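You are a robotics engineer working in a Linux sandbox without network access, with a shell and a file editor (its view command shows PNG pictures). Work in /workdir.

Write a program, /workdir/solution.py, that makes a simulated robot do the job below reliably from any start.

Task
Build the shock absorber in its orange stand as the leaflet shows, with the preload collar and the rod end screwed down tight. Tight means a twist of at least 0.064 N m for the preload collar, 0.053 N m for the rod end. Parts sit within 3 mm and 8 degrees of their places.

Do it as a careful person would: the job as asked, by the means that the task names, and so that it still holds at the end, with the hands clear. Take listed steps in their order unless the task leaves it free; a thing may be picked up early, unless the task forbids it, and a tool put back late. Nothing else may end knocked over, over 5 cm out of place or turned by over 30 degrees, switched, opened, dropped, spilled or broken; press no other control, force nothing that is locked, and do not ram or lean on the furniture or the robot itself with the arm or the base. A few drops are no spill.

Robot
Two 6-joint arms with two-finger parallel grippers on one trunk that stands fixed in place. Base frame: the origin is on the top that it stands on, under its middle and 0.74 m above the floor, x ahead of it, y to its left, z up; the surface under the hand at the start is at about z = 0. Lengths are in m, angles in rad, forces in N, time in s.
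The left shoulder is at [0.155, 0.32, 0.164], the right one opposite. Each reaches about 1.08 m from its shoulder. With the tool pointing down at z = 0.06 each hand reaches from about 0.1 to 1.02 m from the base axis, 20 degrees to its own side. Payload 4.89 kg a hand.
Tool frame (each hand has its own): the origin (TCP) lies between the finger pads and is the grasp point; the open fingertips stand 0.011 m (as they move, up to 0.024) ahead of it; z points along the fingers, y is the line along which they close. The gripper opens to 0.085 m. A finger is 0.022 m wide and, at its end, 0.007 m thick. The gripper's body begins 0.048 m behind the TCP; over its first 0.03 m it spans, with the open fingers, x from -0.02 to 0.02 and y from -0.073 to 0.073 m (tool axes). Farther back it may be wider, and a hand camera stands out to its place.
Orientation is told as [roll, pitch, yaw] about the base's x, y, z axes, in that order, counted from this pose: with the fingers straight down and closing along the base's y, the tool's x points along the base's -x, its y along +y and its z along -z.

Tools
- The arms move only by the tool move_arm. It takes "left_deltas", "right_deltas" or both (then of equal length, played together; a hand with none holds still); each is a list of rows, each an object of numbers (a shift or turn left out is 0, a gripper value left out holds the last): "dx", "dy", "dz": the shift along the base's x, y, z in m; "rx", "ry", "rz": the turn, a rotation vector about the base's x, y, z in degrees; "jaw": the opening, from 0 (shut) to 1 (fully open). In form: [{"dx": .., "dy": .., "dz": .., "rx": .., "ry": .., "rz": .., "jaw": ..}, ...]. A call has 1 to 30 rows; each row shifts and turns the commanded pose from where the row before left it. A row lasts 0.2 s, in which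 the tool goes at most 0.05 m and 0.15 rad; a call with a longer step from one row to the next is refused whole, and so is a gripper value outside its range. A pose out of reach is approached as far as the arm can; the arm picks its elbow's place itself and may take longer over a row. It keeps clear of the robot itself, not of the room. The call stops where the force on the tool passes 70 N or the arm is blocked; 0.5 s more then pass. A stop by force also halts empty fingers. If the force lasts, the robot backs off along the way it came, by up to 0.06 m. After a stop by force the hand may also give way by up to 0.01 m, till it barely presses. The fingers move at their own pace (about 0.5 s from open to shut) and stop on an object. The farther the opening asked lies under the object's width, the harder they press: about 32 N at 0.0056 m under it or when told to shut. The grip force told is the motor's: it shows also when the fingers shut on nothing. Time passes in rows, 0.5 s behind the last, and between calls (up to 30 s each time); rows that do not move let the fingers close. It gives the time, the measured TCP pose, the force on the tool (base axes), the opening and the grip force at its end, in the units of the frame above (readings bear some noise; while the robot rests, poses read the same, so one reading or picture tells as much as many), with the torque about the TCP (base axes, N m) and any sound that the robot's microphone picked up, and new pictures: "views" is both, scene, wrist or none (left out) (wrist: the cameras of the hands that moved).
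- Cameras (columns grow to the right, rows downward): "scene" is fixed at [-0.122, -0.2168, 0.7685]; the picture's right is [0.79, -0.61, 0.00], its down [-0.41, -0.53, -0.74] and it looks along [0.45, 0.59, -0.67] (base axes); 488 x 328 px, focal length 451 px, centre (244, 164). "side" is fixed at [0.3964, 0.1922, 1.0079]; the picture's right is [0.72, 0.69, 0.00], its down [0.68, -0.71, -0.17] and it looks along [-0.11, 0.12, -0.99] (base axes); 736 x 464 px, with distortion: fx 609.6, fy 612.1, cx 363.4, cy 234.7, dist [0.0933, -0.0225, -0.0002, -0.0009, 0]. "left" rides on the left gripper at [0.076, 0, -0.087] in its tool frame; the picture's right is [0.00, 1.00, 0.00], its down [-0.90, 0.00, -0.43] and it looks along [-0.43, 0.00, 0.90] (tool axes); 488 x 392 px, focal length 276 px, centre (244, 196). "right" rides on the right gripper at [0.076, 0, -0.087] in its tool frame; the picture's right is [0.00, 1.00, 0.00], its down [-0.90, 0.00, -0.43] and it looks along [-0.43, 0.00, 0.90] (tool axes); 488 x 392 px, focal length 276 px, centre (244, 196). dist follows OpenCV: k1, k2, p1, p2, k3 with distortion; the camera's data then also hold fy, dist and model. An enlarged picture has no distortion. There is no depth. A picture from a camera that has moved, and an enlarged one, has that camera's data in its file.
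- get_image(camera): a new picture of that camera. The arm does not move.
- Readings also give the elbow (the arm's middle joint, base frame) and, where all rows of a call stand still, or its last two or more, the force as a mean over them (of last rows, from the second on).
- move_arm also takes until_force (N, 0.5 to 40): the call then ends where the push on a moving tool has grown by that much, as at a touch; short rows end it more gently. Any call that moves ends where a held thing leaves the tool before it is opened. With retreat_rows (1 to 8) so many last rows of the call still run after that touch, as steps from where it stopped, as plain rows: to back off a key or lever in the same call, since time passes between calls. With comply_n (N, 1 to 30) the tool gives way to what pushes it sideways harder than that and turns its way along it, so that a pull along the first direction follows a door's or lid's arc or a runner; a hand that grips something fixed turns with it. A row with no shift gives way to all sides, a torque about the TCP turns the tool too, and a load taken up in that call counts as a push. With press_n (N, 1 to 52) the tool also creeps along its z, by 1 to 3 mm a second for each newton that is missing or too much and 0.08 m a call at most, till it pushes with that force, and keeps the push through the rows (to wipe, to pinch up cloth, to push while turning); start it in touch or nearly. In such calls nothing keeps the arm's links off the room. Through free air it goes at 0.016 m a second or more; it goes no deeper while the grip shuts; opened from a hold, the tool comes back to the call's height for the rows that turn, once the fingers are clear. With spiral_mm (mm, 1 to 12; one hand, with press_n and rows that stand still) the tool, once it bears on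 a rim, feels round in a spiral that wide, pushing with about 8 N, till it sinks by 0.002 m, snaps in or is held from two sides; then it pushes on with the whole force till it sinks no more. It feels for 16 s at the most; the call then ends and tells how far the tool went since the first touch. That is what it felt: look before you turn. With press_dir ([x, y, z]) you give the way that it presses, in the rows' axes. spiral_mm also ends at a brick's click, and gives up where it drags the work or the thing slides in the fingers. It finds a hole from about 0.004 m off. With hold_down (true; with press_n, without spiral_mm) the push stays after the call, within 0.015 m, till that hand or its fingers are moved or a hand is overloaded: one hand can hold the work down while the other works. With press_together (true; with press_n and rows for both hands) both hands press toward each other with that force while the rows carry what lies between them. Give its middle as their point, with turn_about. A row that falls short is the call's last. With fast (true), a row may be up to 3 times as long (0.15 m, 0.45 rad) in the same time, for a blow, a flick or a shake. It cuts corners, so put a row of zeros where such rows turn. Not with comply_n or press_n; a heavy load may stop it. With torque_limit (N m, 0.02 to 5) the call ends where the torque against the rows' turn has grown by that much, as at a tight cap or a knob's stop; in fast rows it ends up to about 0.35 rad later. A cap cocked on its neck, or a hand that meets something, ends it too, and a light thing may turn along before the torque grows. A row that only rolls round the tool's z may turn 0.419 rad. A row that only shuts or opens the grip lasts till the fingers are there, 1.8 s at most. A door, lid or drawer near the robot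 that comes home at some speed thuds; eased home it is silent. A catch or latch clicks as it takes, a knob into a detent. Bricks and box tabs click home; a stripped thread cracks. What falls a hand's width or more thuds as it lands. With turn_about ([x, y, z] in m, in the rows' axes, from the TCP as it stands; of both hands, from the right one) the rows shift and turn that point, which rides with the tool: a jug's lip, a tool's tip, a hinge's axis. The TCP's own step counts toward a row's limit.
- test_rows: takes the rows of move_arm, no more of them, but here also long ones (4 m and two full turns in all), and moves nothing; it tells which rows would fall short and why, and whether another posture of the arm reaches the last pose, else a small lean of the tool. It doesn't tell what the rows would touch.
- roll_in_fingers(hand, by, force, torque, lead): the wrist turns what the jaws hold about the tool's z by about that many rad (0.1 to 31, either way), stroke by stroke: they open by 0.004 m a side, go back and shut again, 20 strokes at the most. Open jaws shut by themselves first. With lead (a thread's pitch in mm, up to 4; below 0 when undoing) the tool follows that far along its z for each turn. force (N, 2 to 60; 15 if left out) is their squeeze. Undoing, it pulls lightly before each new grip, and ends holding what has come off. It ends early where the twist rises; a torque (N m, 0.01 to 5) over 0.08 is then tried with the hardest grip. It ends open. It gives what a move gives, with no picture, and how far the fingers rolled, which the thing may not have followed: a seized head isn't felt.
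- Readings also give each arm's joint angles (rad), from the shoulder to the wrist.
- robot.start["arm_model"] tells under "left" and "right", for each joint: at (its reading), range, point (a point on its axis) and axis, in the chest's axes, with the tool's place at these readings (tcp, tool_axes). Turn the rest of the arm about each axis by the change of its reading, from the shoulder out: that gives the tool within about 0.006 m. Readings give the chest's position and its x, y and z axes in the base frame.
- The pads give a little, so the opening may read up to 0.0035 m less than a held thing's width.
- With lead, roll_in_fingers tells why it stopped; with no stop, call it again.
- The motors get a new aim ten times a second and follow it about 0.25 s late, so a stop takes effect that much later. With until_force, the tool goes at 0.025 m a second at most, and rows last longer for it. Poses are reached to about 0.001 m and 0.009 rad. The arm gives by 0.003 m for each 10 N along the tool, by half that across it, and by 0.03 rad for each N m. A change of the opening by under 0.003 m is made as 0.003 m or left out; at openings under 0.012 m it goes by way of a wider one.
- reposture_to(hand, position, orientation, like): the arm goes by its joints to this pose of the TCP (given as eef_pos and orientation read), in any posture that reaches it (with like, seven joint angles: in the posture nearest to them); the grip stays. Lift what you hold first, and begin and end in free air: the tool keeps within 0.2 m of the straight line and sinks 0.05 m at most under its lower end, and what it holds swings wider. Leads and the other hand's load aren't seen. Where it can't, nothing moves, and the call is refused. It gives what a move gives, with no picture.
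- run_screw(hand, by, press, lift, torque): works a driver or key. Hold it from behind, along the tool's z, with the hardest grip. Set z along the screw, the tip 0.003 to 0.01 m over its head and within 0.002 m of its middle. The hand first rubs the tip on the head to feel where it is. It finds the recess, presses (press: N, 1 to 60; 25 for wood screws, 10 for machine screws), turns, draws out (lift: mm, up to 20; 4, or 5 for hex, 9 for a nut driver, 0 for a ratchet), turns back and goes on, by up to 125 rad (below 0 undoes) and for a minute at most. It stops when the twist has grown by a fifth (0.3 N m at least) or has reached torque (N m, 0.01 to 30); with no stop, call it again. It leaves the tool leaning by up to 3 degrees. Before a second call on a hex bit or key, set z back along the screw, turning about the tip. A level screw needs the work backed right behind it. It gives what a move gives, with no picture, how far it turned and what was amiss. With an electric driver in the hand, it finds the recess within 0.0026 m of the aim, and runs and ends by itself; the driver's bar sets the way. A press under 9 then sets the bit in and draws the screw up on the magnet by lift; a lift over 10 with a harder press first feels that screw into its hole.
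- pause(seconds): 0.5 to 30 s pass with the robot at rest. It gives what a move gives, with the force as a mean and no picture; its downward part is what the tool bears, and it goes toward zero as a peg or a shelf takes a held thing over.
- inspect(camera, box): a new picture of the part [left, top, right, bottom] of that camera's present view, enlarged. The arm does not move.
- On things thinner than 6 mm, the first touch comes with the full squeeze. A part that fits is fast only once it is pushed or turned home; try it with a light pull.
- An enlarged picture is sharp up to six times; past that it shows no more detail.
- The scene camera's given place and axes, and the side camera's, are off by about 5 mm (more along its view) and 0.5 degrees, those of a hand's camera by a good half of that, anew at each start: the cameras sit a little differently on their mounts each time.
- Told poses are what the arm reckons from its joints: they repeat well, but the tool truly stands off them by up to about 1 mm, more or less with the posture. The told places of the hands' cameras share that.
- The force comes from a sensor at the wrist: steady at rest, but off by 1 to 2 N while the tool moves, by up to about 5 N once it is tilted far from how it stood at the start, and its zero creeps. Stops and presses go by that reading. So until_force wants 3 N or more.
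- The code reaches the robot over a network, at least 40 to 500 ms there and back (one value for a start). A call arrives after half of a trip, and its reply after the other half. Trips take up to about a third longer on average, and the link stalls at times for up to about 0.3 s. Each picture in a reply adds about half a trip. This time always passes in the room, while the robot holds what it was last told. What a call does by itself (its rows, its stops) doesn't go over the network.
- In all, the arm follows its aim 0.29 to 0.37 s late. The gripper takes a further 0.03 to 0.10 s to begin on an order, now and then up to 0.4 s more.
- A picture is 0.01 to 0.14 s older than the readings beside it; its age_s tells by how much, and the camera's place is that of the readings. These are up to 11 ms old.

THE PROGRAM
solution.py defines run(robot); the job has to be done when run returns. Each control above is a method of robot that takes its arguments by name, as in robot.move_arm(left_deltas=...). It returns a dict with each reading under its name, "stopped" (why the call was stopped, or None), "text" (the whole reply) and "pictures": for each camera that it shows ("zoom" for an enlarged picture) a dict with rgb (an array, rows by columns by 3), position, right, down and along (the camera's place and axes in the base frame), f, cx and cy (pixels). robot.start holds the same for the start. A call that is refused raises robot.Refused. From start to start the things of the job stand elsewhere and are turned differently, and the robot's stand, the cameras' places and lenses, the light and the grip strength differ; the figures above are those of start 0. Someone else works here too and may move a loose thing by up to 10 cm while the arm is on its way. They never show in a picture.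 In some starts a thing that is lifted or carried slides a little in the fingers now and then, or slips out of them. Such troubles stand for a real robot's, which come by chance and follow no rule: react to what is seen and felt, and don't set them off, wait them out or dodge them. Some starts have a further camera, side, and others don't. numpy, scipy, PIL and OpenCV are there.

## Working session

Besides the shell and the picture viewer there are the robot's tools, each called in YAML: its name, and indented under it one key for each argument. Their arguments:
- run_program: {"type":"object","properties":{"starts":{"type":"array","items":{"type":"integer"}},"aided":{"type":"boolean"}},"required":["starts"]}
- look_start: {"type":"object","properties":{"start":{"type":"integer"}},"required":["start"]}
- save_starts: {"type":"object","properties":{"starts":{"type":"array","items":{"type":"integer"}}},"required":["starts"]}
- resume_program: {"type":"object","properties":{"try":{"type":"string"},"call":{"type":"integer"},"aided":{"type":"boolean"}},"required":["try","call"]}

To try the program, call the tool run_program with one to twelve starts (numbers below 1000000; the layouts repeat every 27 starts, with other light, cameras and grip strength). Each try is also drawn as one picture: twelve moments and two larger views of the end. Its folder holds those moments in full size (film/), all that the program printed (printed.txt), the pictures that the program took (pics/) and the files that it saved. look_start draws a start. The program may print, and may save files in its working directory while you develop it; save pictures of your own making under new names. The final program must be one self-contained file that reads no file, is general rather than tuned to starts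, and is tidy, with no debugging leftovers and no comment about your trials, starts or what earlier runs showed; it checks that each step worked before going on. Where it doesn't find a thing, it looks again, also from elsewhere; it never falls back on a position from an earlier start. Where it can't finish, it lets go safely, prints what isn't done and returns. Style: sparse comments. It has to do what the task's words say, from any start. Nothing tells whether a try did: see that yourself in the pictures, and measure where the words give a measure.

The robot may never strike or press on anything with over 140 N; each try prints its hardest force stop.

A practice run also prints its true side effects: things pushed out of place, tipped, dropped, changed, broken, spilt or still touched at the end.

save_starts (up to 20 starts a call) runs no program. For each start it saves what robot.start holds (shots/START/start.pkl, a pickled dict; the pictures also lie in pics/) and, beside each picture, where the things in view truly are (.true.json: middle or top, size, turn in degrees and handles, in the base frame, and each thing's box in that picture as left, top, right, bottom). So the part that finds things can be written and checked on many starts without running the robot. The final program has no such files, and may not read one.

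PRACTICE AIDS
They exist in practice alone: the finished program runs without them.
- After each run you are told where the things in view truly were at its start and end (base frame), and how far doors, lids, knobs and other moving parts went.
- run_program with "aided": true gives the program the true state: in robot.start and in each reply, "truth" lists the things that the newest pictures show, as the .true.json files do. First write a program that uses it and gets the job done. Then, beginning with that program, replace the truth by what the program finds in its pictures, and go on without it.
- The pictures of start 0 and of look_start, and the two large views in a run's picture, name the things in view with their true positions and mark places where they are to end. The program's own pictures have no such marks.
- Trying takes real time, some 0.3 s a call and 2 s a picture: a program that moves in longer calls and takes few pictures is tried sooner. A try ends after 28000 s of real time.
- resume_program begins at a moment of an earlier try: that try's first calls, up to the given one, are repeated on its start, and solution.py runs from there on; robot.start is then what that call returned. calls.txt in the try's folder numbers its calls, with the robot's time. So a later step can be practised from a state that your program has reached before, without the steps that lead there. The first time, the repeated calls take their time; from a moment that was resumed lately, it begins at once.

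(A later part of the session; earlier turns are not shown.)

```bash
cd /workdir && for s in 66 67 69 70; do echo == $s; sed -n '/peer <rod end/,$p' runs/054_start$s/log.txt | grep -vE "held|lowered|foot|rod end [0-9]|ORACLE" | cut -c1-165 | head -$([ $s = 67 ] && echo 42 || echo 34); done
```

```text
== 66
300   592 peer <rod end [347.9 243.    4.8] ax [-0.99 -0.09 -0.08] m 0.09 err [ -1.1 266.   -0.2] tilt 95> True 
304   597 identify rod end [0.64 0.55 0.3 ] [0.71 0.49 0.28]
304   597 peer <rod end [349.2 -22.8   4.8] ax [ 0.99 -0.14 -0.08] m 0.64 err [ 0.2  0.2 -0.2] tilt 95> True 
306   603 grasp right True [171.6694   0.    ] (0, 0) 0.0
307   603 hover <rod end [349.5 -23.1   4.8] ax [ 0.98 -0.15 -0.08] m 0.73 err [ 0.5 -0.1 -0.2] tilt 95> 
312   612 grip 0.0132 43.4 [0.0003 0.0002 0.0001]
315   618 set down [ 0.2603  0.0441 -0.    ] [-160.    0.] [ 0.9364  0.3407 -0.0847] 0.0006000000000000068
324   631 identify rod end [0.48 0.4  0.58] [0.55 0.34 0.56]
324   631 peer <rod end [253.4  42.5  13.6] ax [0. 0. 1.] m 0.58 err [-7.6 -2.5  8.7] tilt 95> True 
326   638 grasp right True [ 87.8635 -37.    ] (0, 0) None
327   638 hover <rod end [259.7  54.5  13.6] ax [0. 0. 1.] m 0.27 err [-1.3  9.5  8.6] tilt 95> 
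327   638 TROUBLE it is no longer where it was seen
333   645 identify rod end [0.6  0.54 0.31] [0.67 0.48 0.29]
333   645 peer <rod end [260.5  44.5   4.8] ax [ 0.93  0.36 -0.08] m 0.60 err [-0.5 -0.5 -0.2] tilt 95> True 
335   651 grasp right True [201.0021  53.    ] (0, 0) None
336   651 hover <rod end [260.5  45.    4.8] ax [ 0.94  0.33 -0.08] m 0.80 err [-0.5  0.  -0.2] tilt 95> 
341   660 grip 0.0116 43.7 [-0.0006 -0.0001 -0.0004]
344   668 set down [ 0.2742  0.1229 -0.    ] [160.     -41.8602] [-0.0013 -0.0036  1.    ] 0.006879874277811993
348   677 STOOD UP
353   681 identify rod end [0.41 0.42 0.67] [0.48 0.36 0.65]
353   681 peer <rod end [273.9 122.9  13.6] ax [0. 0. 1.] m 0.67 err [-0.1 -0.1 -0.4] tilt 0> True 
355   685 grasp right True [160.2342 -37.    ] (0, 0) None
356   685 hover <rod end [274.4 122.6  13.6] ax [0. 0. 1.] m 0.71 err [ 0.4 -0.4 -0.4] tilt 0> 
361   696 grip 0.0116 44.2 [-0.0003  0.0002  0.0001]
364   701 rod end heading 0.41000000000000014 147.76848208585517
380   726 stack <rod end [299.8 269.6 145.6] ax [0. 0. 1.] m 0.72 err [-0.2 -0.4  0.6] tilt 0>  0.00019815282117058297
441   923 stack <rod end [299.8 269.9 141.6] ax [0. 0. 1.] m 0.77 err [-0.2 -0.1  0.6] tilt 0>  -0.003842584559847817
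== 67
257   482 peer <rod end [181.1 216.    4.8] ax [-0.99 -0.09 -0.08] m 0.14 err [-57.9 -46.   -5.2] tilt 90> True 
261   486 identify rod end [0.64 0.39 0.34 0.47 0.79 0.53 0.58 0.46 0.37] [0.71 0.33 0.32 0.47 0.79 0.4  0.45 0.37 0.28]
261   486 peer <rod end [237.7 261.7   8.3] ax [ 0.38 -0.92  0.08] m 0.79 err [-1.3 -0.3 -1.7] tilt 90> False 
263   491 grasp right True [-67.5323  25.    ] (-0.006, 0) 25.0
264   491 hover <rod end [239.2 261.7   8.3] ax [ 0.36 -0.93  0.08] m 0.74 err [ 0.2 -0.3 -1.7] tilt 90> 
269   498 grip 0.012 32.6 [ 0.0003  0.001  -0.    ]
272   503 set down [0.2304 0.3275 0.    ] [-140.   25.] [-0.7648 -0.6398  0.0757] 0.0
281   516 identify rod end [0.63 0.52 0.32] [0.7  0.46 0.3 ]
281   516 peer <rod end [228.5 325.1   4.8] ax [-0.78 -0.63 -0.08] m 0.63 err [-0.5 -0.9 -0.2] tilt 95> True 
283   522 grasp right True [38.8654 47.    ] (0, 0) None
284   522 hover <rod end [228.7 325.6   4.8] ax [-0.78 -0.62 -0.08] m 0.80 err [-0.3 -0.4 -0.2] tilt 95> 
289   530 grip 0.01 32.5 [ 0.0003  0.0005 -0.    ]
293   539 set down [0.1745 0.349  0.    ] [  0.     -47.6467] [0.     0.0001 1.    ] 0.008586935460298654
297   546 STOOD UP
301   549 identify rod end [0.45 0.37 0.6 ] [0.52 0.31 0.58]
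301   549 peer <rod end [166.1 327.7  13.6] ax [0. 0. 1.] m 0.60 err [ 7.1 -1.3  8.6] tilt 95> True 
307   560 grip 0.01 32.9 [-0.0002  0.0003 -0.0002]
311   569 set down [0.2304 0.3275 0.    ] [160.  50.] [ 0.9388 -0.34    0.0551] 0.01208322877026307
315   576 ON EDGE
319   579 identify rod end [0.48 0.48 0.51] [0.55 0.42 0.49]
319   579 peer <rod end [215.5 331.5   4.8] ax [-0.98  0.18 -0.08] m 0.48 err [-8.5  1.5 -9.2] tilt 180> True 
323   584 identify rod end [0.12 0.17 0.08 0.25 0.13 0.34 0.26 0.25 0.21] [0.19 0.11 0.06 0.25 0.13 0.21 0.13 0.16 0.12]
323   584 peer <rod end [226.  216.3  10.8] ax [ 0.09 -0.99 -0.08] m 0.25 err [   2.  -113.7   -3.2] tilt 180> False 
327   588 identify rod end [0.13 0.14 0.06 0.29 0.11 0.16 0.28 0.25 0.17] [0.2  0.08 0.04 0.29 0.11 0.03 0.15 0.16 0.04]
327   588 peer <rod end [226.2 217.5  10.8] ax [ 0.03  1.   -0.08] m 0.29 err [   2.2 -112.5   -3.2] tilt 180> False 
331   591 identify rod end [0.06 0.08 0.04] [0.13 0.02 0.02]
331   591 peer <rod end [137.5  68.5   4.8] ax [ 0.1   0.99 -0.08] m 0.06 err [ -86.5 -261.5   -9.2] tilt 180> True 
333   594 grasp right True [169.6998   0.    ] (0, 0) 0.0
334   594 hover <rod end [222.6 330.1   4.8] ax [-0.97  0.25 -0.08] m 0.34 err [-1.4  0.1 -9.2] tilt 180> 
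334   594 TROUBLE it is no longer where it was seen
341   600 identify rod end [0.44 0.44 0.51] [0.51 0.38 0.49]
341   600 peer <rod end [227.4 332.7   4.8] ax [ 0.92  0.38 -0.08] m 0.44 err [ 3.4  2.7 -9.2] tilt 180> True 
345   603 identify rod end [0.31 0.14 0.1  0.18 0.15 0.32 0.28 0.25 0.18] [0.38 0.08 0.08 0.18 0.15 0.19 0.15 0.16 0.09]
345   603 peer <rod end [211.5 215.1   4.8] ax [ 0.13 -0.99 -0.08] m 0.31 err [ -12.5 -114.9   -9.2] tilt 180> True 
349   608 identify rod end [0.16 0.24 0.24] [0.23 0.18 0.22]
349   608 peer <rod end [32.2 46.5  4.8] ax [-0.77  0.63 -0.08] m 0.16 err [-191.8 -283.5   -9.2] tilt 180> True 
353   610 identify rod end [0.18 0.24 0.21] [0.25 0.18 0.19]
353   610 peer <rod end [12.8 55.1  4.8] ax [-0.97  0.24 -0.08] m 0.18 err [-211.2 -274.9   -9.2] tilt 180> True 
355   613 grasp right True [202.4917   0.    ] (0, 0) 0.0
356   613 hover <rod end [225.9 329.6   4.8] ax [ 0.89  0.44 -0.08] m 0.48 err [ 1.9 -0.4 -9.2] tilt 180> 
361   621 grip 0.0137 33.0 [ 0.0003 -0.0005 -0.0006]
365   626 set down [0.2755 0.3669 0.    ] [140.   0.] [ 0.7662 -0.6373 -0.0827] 0.001420837077366413
== 69
291   510 peer <rod end [342.1 241.1   4.8] ax [-1.    0.04 -0.08] m 0.27 err [ 64.1 183.1  -0.2] tilt 95> True 
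295   514 identify rod end [0.6  0.55 0.32] [0.67 0.49 0.3 ]
295   514 peer <rod end [279.   57.4   4.8] ax [ 0.07 -0.99 -0.08] m 0.60 err [ 1.  -0.6 -0.2] tilt 95> True 
297   521 grasp right True [93.9161 47.    ] (0, 0) None
298   521 hover <rod end [278.5  57.3   4.8] ax [ 0.06 -0.99 -0.08] m 0.66 err [ 0.5 -0.7 -0.2] tilt 95> 
303   530 grip 0.01 30.5 [-0.0002  0.0007 -0.0003]
306   537 set down [0.2103 0.0932 0.    ] [100.     -47.7609] [-0.0028 -0.0005  1.    ] 0.008689297202596553
310   544 STOOD UP
314   548 identify rod end [0.55 0.46 0.36] [0.62 0.4  0.34]
314   548 peer <rod end [189.9  74.7   4.8] ax [ 0.27 -0.96 -0.08] m 0.55 err [ 0.9 -0.3 -0.2] tilt 95> True 
320   563 TROUBLE the fingers came down on something
327   570 identify rod end [0.47 0.43 0.29] [0.54 0.37 0.27]
327   570 peer <rod end [189.7  74.1   4.8] ax [ 0.21 -0.97 -0.08] m 0.47 err [ 0.7  0.1 -0.2] tilt 95> True 
331   574 identify rod end [0.23 0.31 0.17] [0.3  0.25 0.15]
331   574 peer <rod end [153.8 -23.8   4.8] ax [-0.1  -0.99 -0.08] m 0.23 err [-35.2 -97.8  -0.2] tilt 95> True 
335   577 identify rod end [0.41 0.44 0.27] [0.48 0.38 0.25]
335   577 peer <rod end [283.7 143.3   4.8] ax [-0.05  1.   -0.08] m 0.41 err [94.7 69.3 -0.2] tilt 95> True 
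339   582 identify rod end [0.27 0.27 0.28] [0.34 0.21 0.26]
339   582 peer <rod end [176.2 -82.3   4.8] ax [ 0.4  -0.91 -0.08] m 0.27 err [ -12.8 -156.3   -0.2] tilt 95> True 
344   593 TROUBLE the fingers came down on something
351   600 identify rod end [0.51 0.46 0.29] [0.58 0.4  0.27]
351   600 peer <rod end [189.4  73.9   4.8] ax [ 0.22 -0.97 -0.08] m 0.51 err [-0.6 -0.1 -0.2] tilt 95> True 
355   603 identify rod end [0.23 0.31 0.19] [0.3  0.25 0.17]
355   603 peer <rod end [153.7 -23.7   4.8] ax [-0.1  -0.99 -0.08] m 0.23 err [-36.3 -97.7  -0.2] tilt 95> True 
359   606 identify rod end [0.21 0.23 0.1 ] [0.28 0.17 0.08]
359   606 peer <rod end [56.  16.9  4.8] ax [ 0.32 -0.94 -0.08] m 0.21 err [-134.   -57.1   -0.2] tilt 95> True 
363   609 identify rod end [0.18 0.21 0.15] [0.25 0.15 0.13]
363   609 peer <rod end [43.9 37.9  4.8] ax [-0.63  0.77 -0.08] m 0.18 err [-146.1  -36.1   -0.2] tilt 95> True 
368   618 TROUBLE the fingers came down on something
375   625 identify rod end [0.5  0.44 0.3 ] [0.57 0.38 0.28]
375   625 peer <rod end [190.   74.    4.8] ax [ 0.16 -0.98 -0.08] m 0.50 err [-0.  -0.  -0.2] tilt 95> True 
379   630 identify rod end [0.22 0.28 0.27] [0.29 0.22 0.25]
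379   630 peer <rod end [171.1 -83.4   4.8] ax [ 0.09 -0.99 -0.08] m 0.22 err [ -18.9 -157.4   -0.2] tilt 95> True 
383   634 identify rod end [0.23 0.33 0.19] [0.3  0.27 0.17]
== 70
284   548 peer <rod end [312.1 375.7   4.8] ax [ 0.97 -0.22 -0.08] m 0.65 err [ 0.1  1.7 -0.2] tilt 95> True 
286   554 grasp right True [167.3074   0.    ] (0, 0) 0.0
287   554 hover <rod end [312.1 374.5   4.8] ax [ 0.98 -0.2  -0.08] m 0.59 err [ 0.1  0.5 -0.2] tilt 95> 
292   563 grip 0.0 28.1 [-0.0002 -0.0001 -0.001 ]
292   563 TROUBLE the fingers did not close on it
299   573 identify rod end [0.25 0.36 0.2 ] [0.32 0.3  0.18]
299   573 peer <rod end [321.8 362.7   4.8] ax [-1.    0.03 -0.08] m 0.25 err [ 63.8 -26.3  -0.2] tilt 95> True 
303   577 identify rod end [0.66 0.51 0.38] [0.73 0.45 0.36]
303   577 peer <rod end [257.9 389.8   4.8] ax [ 0.96 -0.25 -0.08] m 0.66 err [-0.1  0.8 -0.2] tilt 95> True 
306   584 grasp right True [-180.   38.] (0, 0) 38.0
307   584 hover <rod end [257.8 389.2   4.8] ax [ 0.97 -0.24 -0.08] m 0.61 err [-0.2  0.2 -0.2] tilt 95> 
312   594 grip 0.0099 35.2 [0.0004 0.0003 0.    ]
315   598 set down [0.3053 0.4157 0.    ] [140.  38.] [ 0.5719 -0.816  -0.0835] 0.0
323   610 identify rod end [0.62 0.56 0.44] [0.69 0.5  0.42]
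323   610 peer <rod end [306.2 414.9   4.8] ax [ 0.76 -0.65 -0.08] m 0.62 err [ 0.2 -0.1 -0.2] tilt 95> True 
325   615 grasp right True [139.5715  50.    ] (0, 0) None
326   615 hover <rod end [305.9 415.5   4.8] ax [ 0.75 -0.66 -0.08] m 0.69 err [-0.1  0.5 -0.2] tilt 95> 
331   624 grip 0.0099 34.8 [-0.0001 -0.      0.0001]
334   633 set down [0.3652 0.4168 0.    ] [-100.      -44.8965] [ 0.0022 -0.0004  1.    ] 0.007273178861967797
338   641 STOOD UP
342   645 identify rod end [0.54 0.44 0.32] [0.61 0.38 0.3 ]
342   645 peer <rod end [380.3 435.7   4.8] ax [-0.63  0.77 -0.08] m 0.54 err [ 0.3  0.7 -0.2] tilt 95> True 
```

```bash
cd /workdir && ls && cat mk.sh fin.sh && wc -l dev/*.py && grep -n "unusual\|stands\|UP, roll" dev/shape.py dev/job.py
```

```text
__pycache__
dev
dv.py
feas.py
fin.sh
ids.py
last.sh
lay.py
m.png
m2.png
mk.sh
mont.py
off.py
off2.py
off3.py
off4.py
off5.py
off6.py
old
pics
rs.py
runs
shots
solution.py
start0
sub.py
summ.py
summ.txt
t1.py
t10.py
t11.py
t12.py
t13.py
t14.py
t15.py
t2.py
t3.py
t4.py
t5.py
t6.py
t7.py
t8.py
t9.py
unused.py
#!/bin/bash
cd /workdir/dev; cat core.py pic.py chart.py shape.py arm.py job.py hook.py "$@" > ../solution.py; python3 -m py_compile ../solution.py; python3 -m pyflakes ../solution.py 2>/dev/null
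#!/bin/bash
cd /workdir/dev; cat core.py pic.py chart.py shape.py arm.py job.py | grep -vE '^\s*log\(' > ../solution.py; cd ..; python3 -m py_compile solution.py; python3 -m pyflakes solution.py 2>/dev/null; grep -n "log(" solution.py | grep -v np.log; awk 'length>120{print FILENAME": "FNR": "length}' solution.py; wc solution.py
   121 dev/arm.py
    60 dev/c1.py
   106 dev/chart.py
   310 dev/core.py
    23 dev/e1.py
    20 dev/e10.py
    26 dev/e11.py
    17 dev/e12.py
    11 dev/e13.py
    37 dev/e14.py
    39 dev/e15.py
    42 dev/e16.py
    42 dev/e17.py
    13 dev/e18.py
     8 dev/e19.py
    28 dev/e2.py
    28 dev/e20.py
     7 dev/e21.py
    13 dev/e22.py
     3 dev/e23.py
    14 dev/e24.py
    12 dev/e25.py
    13 dev/e26.py
    22 dev/e27.py
    22 dev/e3.py
    25 dev/e4.py
    32 dev/e5.py
    11 dev/e6.py
    20 dev/e7.py
     7 dev/e8.py
    20 dev/e9.py
    42 dev/hook.py
   765 dev/job.py
   128 dev/kin0.py
    27 dev/meas.py
    26 dev/pic.py
   275 dev/shape.py
    26 dev/tri.py
    75 dev/xarm.py
    72 dev/xw.py
  2588 total
dev/shape.py:248:        kinds += [[resting(shape, at, UP, roll) for roll in headings[:18]]]
dev/shape.py:268:        unusual = shape is ROD_END and abs(pose.R[2, 1]) < 0.7
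dev/shape.py:269:        return pose.match + 0.07 * flat + 0.04 * (pose.axis[2] > 0.9) + 0.08 * (pose.axis[2] < -0.9) - 0.13 * unusual
dev/job.py:76:TILT = rad(38.6)  # at this tilt the camera stands straight over what the fingers hold
dev/job.py:115:def stands(part):
dev/job.py:345:            for grasp in self.free_grasps(self.worker, part, low, np.array([53, 50, 56, 47]) - 90 * stands(part)):
dev/job.py:346:                if stands(part) or part.lean(grasp.heading) < 0:
dev/job.py:348:        elif stands(part):
```

```bash
cd /workdir && cat dev/shape.py
```

```text
# ---------------------------------------------------------------- shapes

def rings(*profile):
    """Points of the circles (radius, height) round the z axis; in mm, returned in m."""
    a = np.linspace(0, 2 * np.pi, 48, endpoint=False)
    return np.vstack([np.column_stack([r * np.cos(a), r * np.sin(a), z + 0 * a]) for r, z in profile]) / 1000


def across(points):
    """Rings laid on their side to make the rod end's eye, with its bore along y."""
    return points[:, [0, 2, 1]] + 0.0213 * UP


class Shape:
    """Convex pieces that give the silhouette, the two rims of a bore, and other rims seen from above or below.

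    seat is the height of its foot on the stack, hold the place on its axis for the fingers, jaw the opening to ask for.
    """

    def __init__(self, name, colour, pieces, bore=(), above=(), below=(), seat=0.0, hold=0.009, jaw=0.0,
                 either_way=False):
        self.name, self.colour, self.pieces, self.bore = name, colour, pieces, bore
        self.rims = [(rings(c), UP) for c in above] + [(rings(c), -UP) for c in below]
        self.seat, self.hold, self.jaw, self.either_way = seat, hold, jaw, either_way
        self.points = np.vstack(pieces)
        self.height, self.width = self.points[:, 2].max(), 2 * pieces[0][:, 0].max()


def bore(radius, low, high):
    return [rings((radius, low)), rings((radius, high))]


def spring(name, colour, length, **rest):
    return Shape(name, colour, [rings((12.3, 0), (13.3, 1), (13.3, length - 1), (12.3, length))],
                 bore(11.3, 1, length - 1), either_way=True, **rest)


COLLAR = Shape('preload collar', 'red', [rings((14.8, 0), (14.8, 8.5)), rings((11.4, 8.5), (11.4, 12.5))],
               bore(10.3, 0, 12.5), [(14.6, 8.5)], [(14.6, 0)], seat=0.0442)
SHORT_SPRING = spring('short spring', 'yellow', 18, seat=0.049, hold=0.011)
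COUPLER = Shape('spring coupler', 'white', [rings((14.2, 3.6), (14.2, 9.4)), rings((11, 0), (11, 13))],
                bore(10.5, 0, 13), [(14.2, 9.4)], [(14.2, 3.6)], seat=0.0635, either_way=True)
BUMP_STOP = Shape('bump stop', 'green', [rings((6.5, 0), (6.5, 8.5), (5, 13))],
                  bore(2.2, 0, 12.7), [(5, 13)], [(6.5, 0)], seat=0.092, hold=0.008, jaw=0.0085)
LONG_SPRING = spring('long spring', 'blue', 46, seat=0.073, hold=0.026)
SEAT = Shape('spring seat', 'black', [rings((14.2, 3), (14.2, 8.2), (3, 12)), rings((10.1, 0), (11.2, 1.5), (11.2, 3))],
             bore(2.2, 1, 12), [(14.2, 8.2)], [(10.2, 0), (14.2, 3)], seat=0.1155)
ROD_END = Shape('rod end', 'black',
                [rings((5, 0), (5, 10.4)), rings((4.4, 10.4), (4.4, 18)), across(rings((6, -3.3), (6, 3.3)))],
                [across(rim) for rim in bore(3, -3.4, 3.4)], seat=0.1318, hold=0.0085)
SPRINGS = (SHORT_SPRING, LONG_SPRING)
PARTS = [COLLAR, SHORT_SPRING, COUPLER, BUMP_STOP, LONG_SPRING, SEAT, ROD_END]
PLATE_TOP = 0.006
STAND = Shape('stand', 'orange', [np.vstack([rings((5, 0), (5, 6)) + [x, y, 0] for x in (-0.025, 0.025)
                                             for y in (-0.037, 0.037)])])
CAP = Shape('cap', 'red', [rings((7.5, 0), (7.5, 6.7))], above=[(7.5, 6.7)], seat=0.085)
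ROD_TIP = Shape('rod', 'white', [rings((2, -1.5), (2, -0.5))], seat=0.135)


class Loop:
    """The convex outline of some points in a picture, as evenly spread points with their normals."""

    def __init__(self, picture, P):
        hull = cv2.convexHull(picture.project(P).astype(np.float32), returnPoints=False)[:, 0]
        P = P[np.r_[hull, hull[0]]]
        corners = picture.project(P)
        sides = np.diff(corners, axis=0)
        self.sides = unit(sides[:, ::-1] * [1, -1] + 1e-9)
        self.offsets = (self.sides * corners[:-1]).sum(1)
        way = np.r_[0, np.cumsum(np.linalg.norm(sides, axis=1))]
        at = np.linspace(0, way[-1], int(way[-1] / picture.scale(P[0]) / 0.0012) + 12, endpoint=False)
        self.points = np.column_stack([np.interp(at, way, c) for c in P.T])
        self.pixels, self.normals = picture.project(self.points), self.sides[np.searchsorted(way, at, 'right') - 1]
        self.shown = np.ones(len(at), bool)

    def covers(self, other):
        return (other.pixels @ self.sides.T - self.offsets).max(1) < 0


class Pose:
    """Where a shape's origin is and how it is turned."""

    def __init__(self, shape, p, R=np.eye(3), match=0.0):
        self.shape, self.p, self.R, self.match = shape, np.array(p, float), R, match
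        self.axis = R[:, 2]
        self.middle = self.p + self.axis * shape.height / 2

    def place(self, points):
        return self.p + points @ self.R.T

    def moved(self, shift, spin=np.zeros(3)):
        """Shifted, and turned about its middle."""
        R = turn(spin)
        return Pose(self.shape, self.middle + shift + R @ (self.p - self.middle), R @ self.R, self.match)

    def on_tool(self, p, R):
        """This pose, given in the tool's frame, with the tool at p, R."""
        return Pose(self.shape, p + R @ self.p, R @ self.R, self.match)

    def in_tool(self, p, R):
        return self.on_tool(-R.T @ p, R.T)

    def foot(self):
        return self.place(self.shape.points)[:, 2].min()

    def lean(self, heading):
        """The angle from upright to the axis, toward the heading."""
        return np.arctan2(self.axis @ level(heading), self.axis[2])

    def outline(self, picture):
        """Points along the edges that the picture would show, with their normals in the picture."""
        shape, to_eye = self.shape, unit(picture.eye - self.middle) @ self.R
        loops = [Loop(picture, self.place(piece)) for piece in shape.pieces]
        for loop, other in permutations(loops, 2):
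            loop.shown &= ~other.covers(loop)
        loops += [Loop(picture, self.place(rim)) for rim, facing in shape.rims if facing @ to_eye > 0.3]
        facing = unit(shape.bore[1][0] - shape.bore[0][0]) @ to_eye if shape.bore else 0
        if abs(facing) > 0.3:
            far, near = (Loop(picture, self.place(rim)) for rim in shape.bore[::1 if facing > 0 else -1])
            far.shown = near.covers(far) & (shape is not ROD_END)
            loops += [near, far]
        return np.vstack([p.points[p.shown] for p in loops]), np.vstack([p.normals[p.shown] for p in loops])


def sample(image, pixels):
    return cv2.remap(image, pixels.astype(np.float32), None, cv2.INTER_LINEAR)


class Edges:
    """The sharp edges of a picture that border on one colour; hiding is what may stand in front of them."""

    def __init__(self, picture, colour, hiding=()):
        self.picture, self.hiding = picture, hiding
        light = np.log(picture.rgb.astype(np.float32) + 12)
        sharp = cv2.GaussianBlur(light, (0, 0), 1.3) - 0.8 * cv2.GaussianBlur(light, (0, 0), 4)
        self.dy, self.dx = np.gradient(sharp, axis=(0, 1))
        self.grain = 3 * np.median(np.linalg.norm(self.dx, axis=-1)) + 0.004
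        self.tint = np.clip(likeness(cv2.GaussianBlur(picture.rgb, (0, 0), 1), colour) / 0.3, 0.1, 1)
        self.own = cv2.GaussianBlur(cv2.dilate(self.tint, np.ones((9, 9))), (0, 0), 1.5)

    def outline(self, pose):
        P, N = pose.outline(self.picture)
        shown = in_sight(self.picture.eye, P, self.hiding) if self.hiding else slice(None)
        return P[shown], N[shown]

    def strength(self, dx, dy, nx, ny):
        along, aside = (np.linalg.norm(v, axis=-1) for v in (dx * nx + dy * ny, dy * nx - dx * ny))
        return np.maximum(along - aside, 0) / self.grain

    def search(self, poses, reach, keep):
        """The best of the poses, each slid across the line of sight to where it matches best."""
        picture, found = self.picture, []
        pad = int(reach * picture.scale(poses[0].middle) / 2) + 1
        maps = []
        for a in np.arange(12) * np.pi / 12:
            s = self.strength(self.dx, self.dy, np.float32(np.cos(a)), np.float32(np.sin(a)))
            s = cv2.GaussianBlur(cv2.dilate(s * s / (s * s + 1) * self.own, np.ones((3, 3))), (0, 0), 1.5)
            maps.append(np.pad(s[::2, ::2], 2 * pad))
        for pose in poses:
            P, N = self.outline(pose)
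            ways = np.round(np.arctan2(N[:, 1], N[:, 0]) / np.pi * 12).astype(int) % 12
            total = np.zeros((2 * pad + 1,) * 2, np.float32)
            for (u, v), way in zip(np.round(picture.project(P) / 2).astype(int) + pad, ways):
                window = maps[way][max(v, 0):v + 2 * pad + 1, max(u, 0):u + 2 * pad + 1]
                if window.shape == total.shape:
                    total += window
            shift = 2 * (np.array(np.unravel_index(total.argmax(), total.shape))[::-1] - pad)
            found.append((total.max() / len(P), pose, shift))
        return [(pose, shift) for _, pose, shift in sorted(found, key=lambda f: -f[0])[:keep]]

    def profiles(self, pose, width):
        """The outline's points and normals, steps outward from them (m), and the edges met at each step."""
        P, N = self.outline(pose)
        scale = self.picture.scale(P)
        steps = np.linspace(-1, 1, 33) * max(width, 1.5 / scale.mean())
        pixels = self.picture.project(P)[:, None] + N[:, None] * (steps * scale[:, None])[..., None]
        s = self.strength(sample(self.dx, pixels), sample(self.dy, pixels), N[:, :1, None], N[:, 1:, None])
        return P, N, steps, s, sample(self.own, pixels)

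    def offsets(self, pose, width):
        """For each outline point, how far outward the strongest edge near it lies, and its weight."""
        P, N, steps, s, own = self.profiles(pose, width)
        best = np.arange(len(P)), (s * own * (1 - 0.6 * (steps / steps[-1]) ** 2)).argmax(1)
        return P, N, steps[best[1]], s[best] ** 2 / (s[best] ** 2 + 1) * own[best]

    def support(self, pose):
        """The share of the outline that lies right on an edge."""
        _, _, steps, s, own = self.profiles(pose, 0.001)
        ridge = s == ndimage.maximum_filter1d(s, 7, axis=1)
        firm = s * s / (s * s + 1 + 0.05 * s.max(1, keepdims=True) ** 2)
        return (ridge * firm * own * np.exp(-(steps / 0.0004) ** 2)).max(1).mean()

    def stripes(self, pose):
        """The share of the inside in which the colour comes and goes, as between the coils of a spring."""
        window = np.ones((int(0.005 * self.picture.scale(pose.middle)),) * 2)
        mixed = cv2.morphologyEx(np.float32(self.tint > 0.67), cv2.MORPH_GRADIENT, window)
        inside = rings(*product((4, 8), np.linspace(100, 900, 9) * pose.shape.height))
        return sample(mixed, self.picture.project(pose.place(inside))[None]).mean()


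FREE = np.eye(6)
ON_TABLE, TIPPING = FREE[[0, 1, 5]], FREE[[0, 1, 3, 4, 5]]


def refine(pose, edges, freedom):
    """Fits the pose to the edges; the rows of freedom are the shifts and turns allowed."""
    picture = edges.picture
    for width in (0.0012, 0.0012, 0.0008, 0.0006, 0.0004):
        P, N, gaps, weights = edges.offsets(pose, width)
        outward = unit(np.cross(np.cross(picture.eye - P, N @ picture.axes[:, :2].T), picture.eye - P))
        rows = np.hstack([outward, np.cross(P - pose.middle, outward) / 0.02]) @ freedom.T
        step = np.zeros(len(freedom))
        for _ in range(4):
            w = weights / (1 + ((gaps - rows @ step) / (0.3 * width)) ** 2)
            step = np.linalg.solve((rows.T * w) @ rows + 0.03 * np.eye(len(step)), rows.T @ (w * gaps))
        pose = pose.moved((step @ freedom)[:3], (step @ freedom)[3:] / 0.02)
    pose.match = edges.support(pose)
    return pose


def match(edges, poses, reach, freedom=ON_TABLE, keep=4):
    """The best fit to the picture, starting from any of the poses within reach of their places."""
    picture, fits = edges.picture, []
    for pose, shift in edges.search(poses, reach, keep):
        ray = picture.ray(picture.project(pose.middle) + shift)
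        ways = np.column_stack([freedom[0, :3], freedom[1, :3], -ray])
        slide = ways[:, :2] @ np.linalg.solve(ways, picture.eye - pose.middle)[:2]
        fits.append(refine(pose.moved(slide), edges, freedom))
    return max(fits, key=lambda pose: pose.match)


def resting(shape, at, axis, roll=0.0):
    """The shape on the table with its axis that way and its middle over a place."""
    side = unit(np.cross(UP, axis)) if abs(axis[2]) < 0.999 else level(0)
    R = np.column_stack([side, np.cross(axis, side), axis]) @ turn(roll * UP)
    p = at - axis * shape.height / 2
    return Pose(shape, [p[0], p[1], -(shape.points @ R[2]).min()], R)


def identify(edges, shape, at, plate):
    """The part as it rests near a place, and whether that is flat on the table rather than on the stand's plate."""
    headings = rad(np.arange(0, 180 if shape.either_way else 360, 10))
    if shape is ROD_END:  # the eye lies flat, on its edge, or is on top
        kinds = [[resting(shape, at, unit(level(a) + slope * UP), roll) for a in headings]
                 for slope, roll in ((-0.085, 0), (0.06, np.pi / 2))]
        kinds += [[resting(shape, at, UP, roll) for roll in headings[:18]]]
    else:
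        kinds = [[resting(shape, at, level(a)) for a in headings]]
        kinds += [[resting(shape, at, axis)] for axis in (UP, -UP)[:2 - shape.either_way]]
    fits = [(match(edges, poses, 0.02), True) for poses in kinds]
    if plate(at) < max(shape.width, shape.height) / 2 + 0.008:
        outward = min((level(a) for a in rad([0, 90, 180, 270])), key=lambda way: -plate(at + 0.02 * way))
        for poses in kinds:
            fits.append((match(edges, [pose.moved(PLATE_TOP * UP) for pose in poses], 0.02), False))
            propped = [pose.moved(0.0035 * UP, a * np.cross(UP, outward)) for pose in poses for a in rad([12, 22])]
            fits.append((match(edges, propped, 0.02, TIPPING), False))

    for pose, _ in fits:
        points = pose.place(shape.points)
        sunk = plate(points[points[:, 2] < 0.004]).min(initial=1) < -0.002
        afloat = pose.foot() > 0.005 and plate(pose.middle * [1, 1, 0]) > 0
        pose.match -= 0.15 * (sunk or afloat)

    def merit(fit):
        pose, flat = fit
        unusual = shape is ROD_END and abs(pose.R[2, 1]) < 0.7
        return pose.match + 0.07 * flat + 0.04 * (pose.axis[2] > 0.9) + 0.08 * (pose.axis[2] < -0.9) - 0.13 * unusual

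    log('identify', shape.name, np.round([f[0].match for f in fits], 2), np.round([merit(f) for f in fits], 2))
    part, flat = max(fits, key=merit)
    if shape in SPRINGS:
        part.match += 0.4 * (edges.stripes(part) - 0.6)
    return part, flat
```

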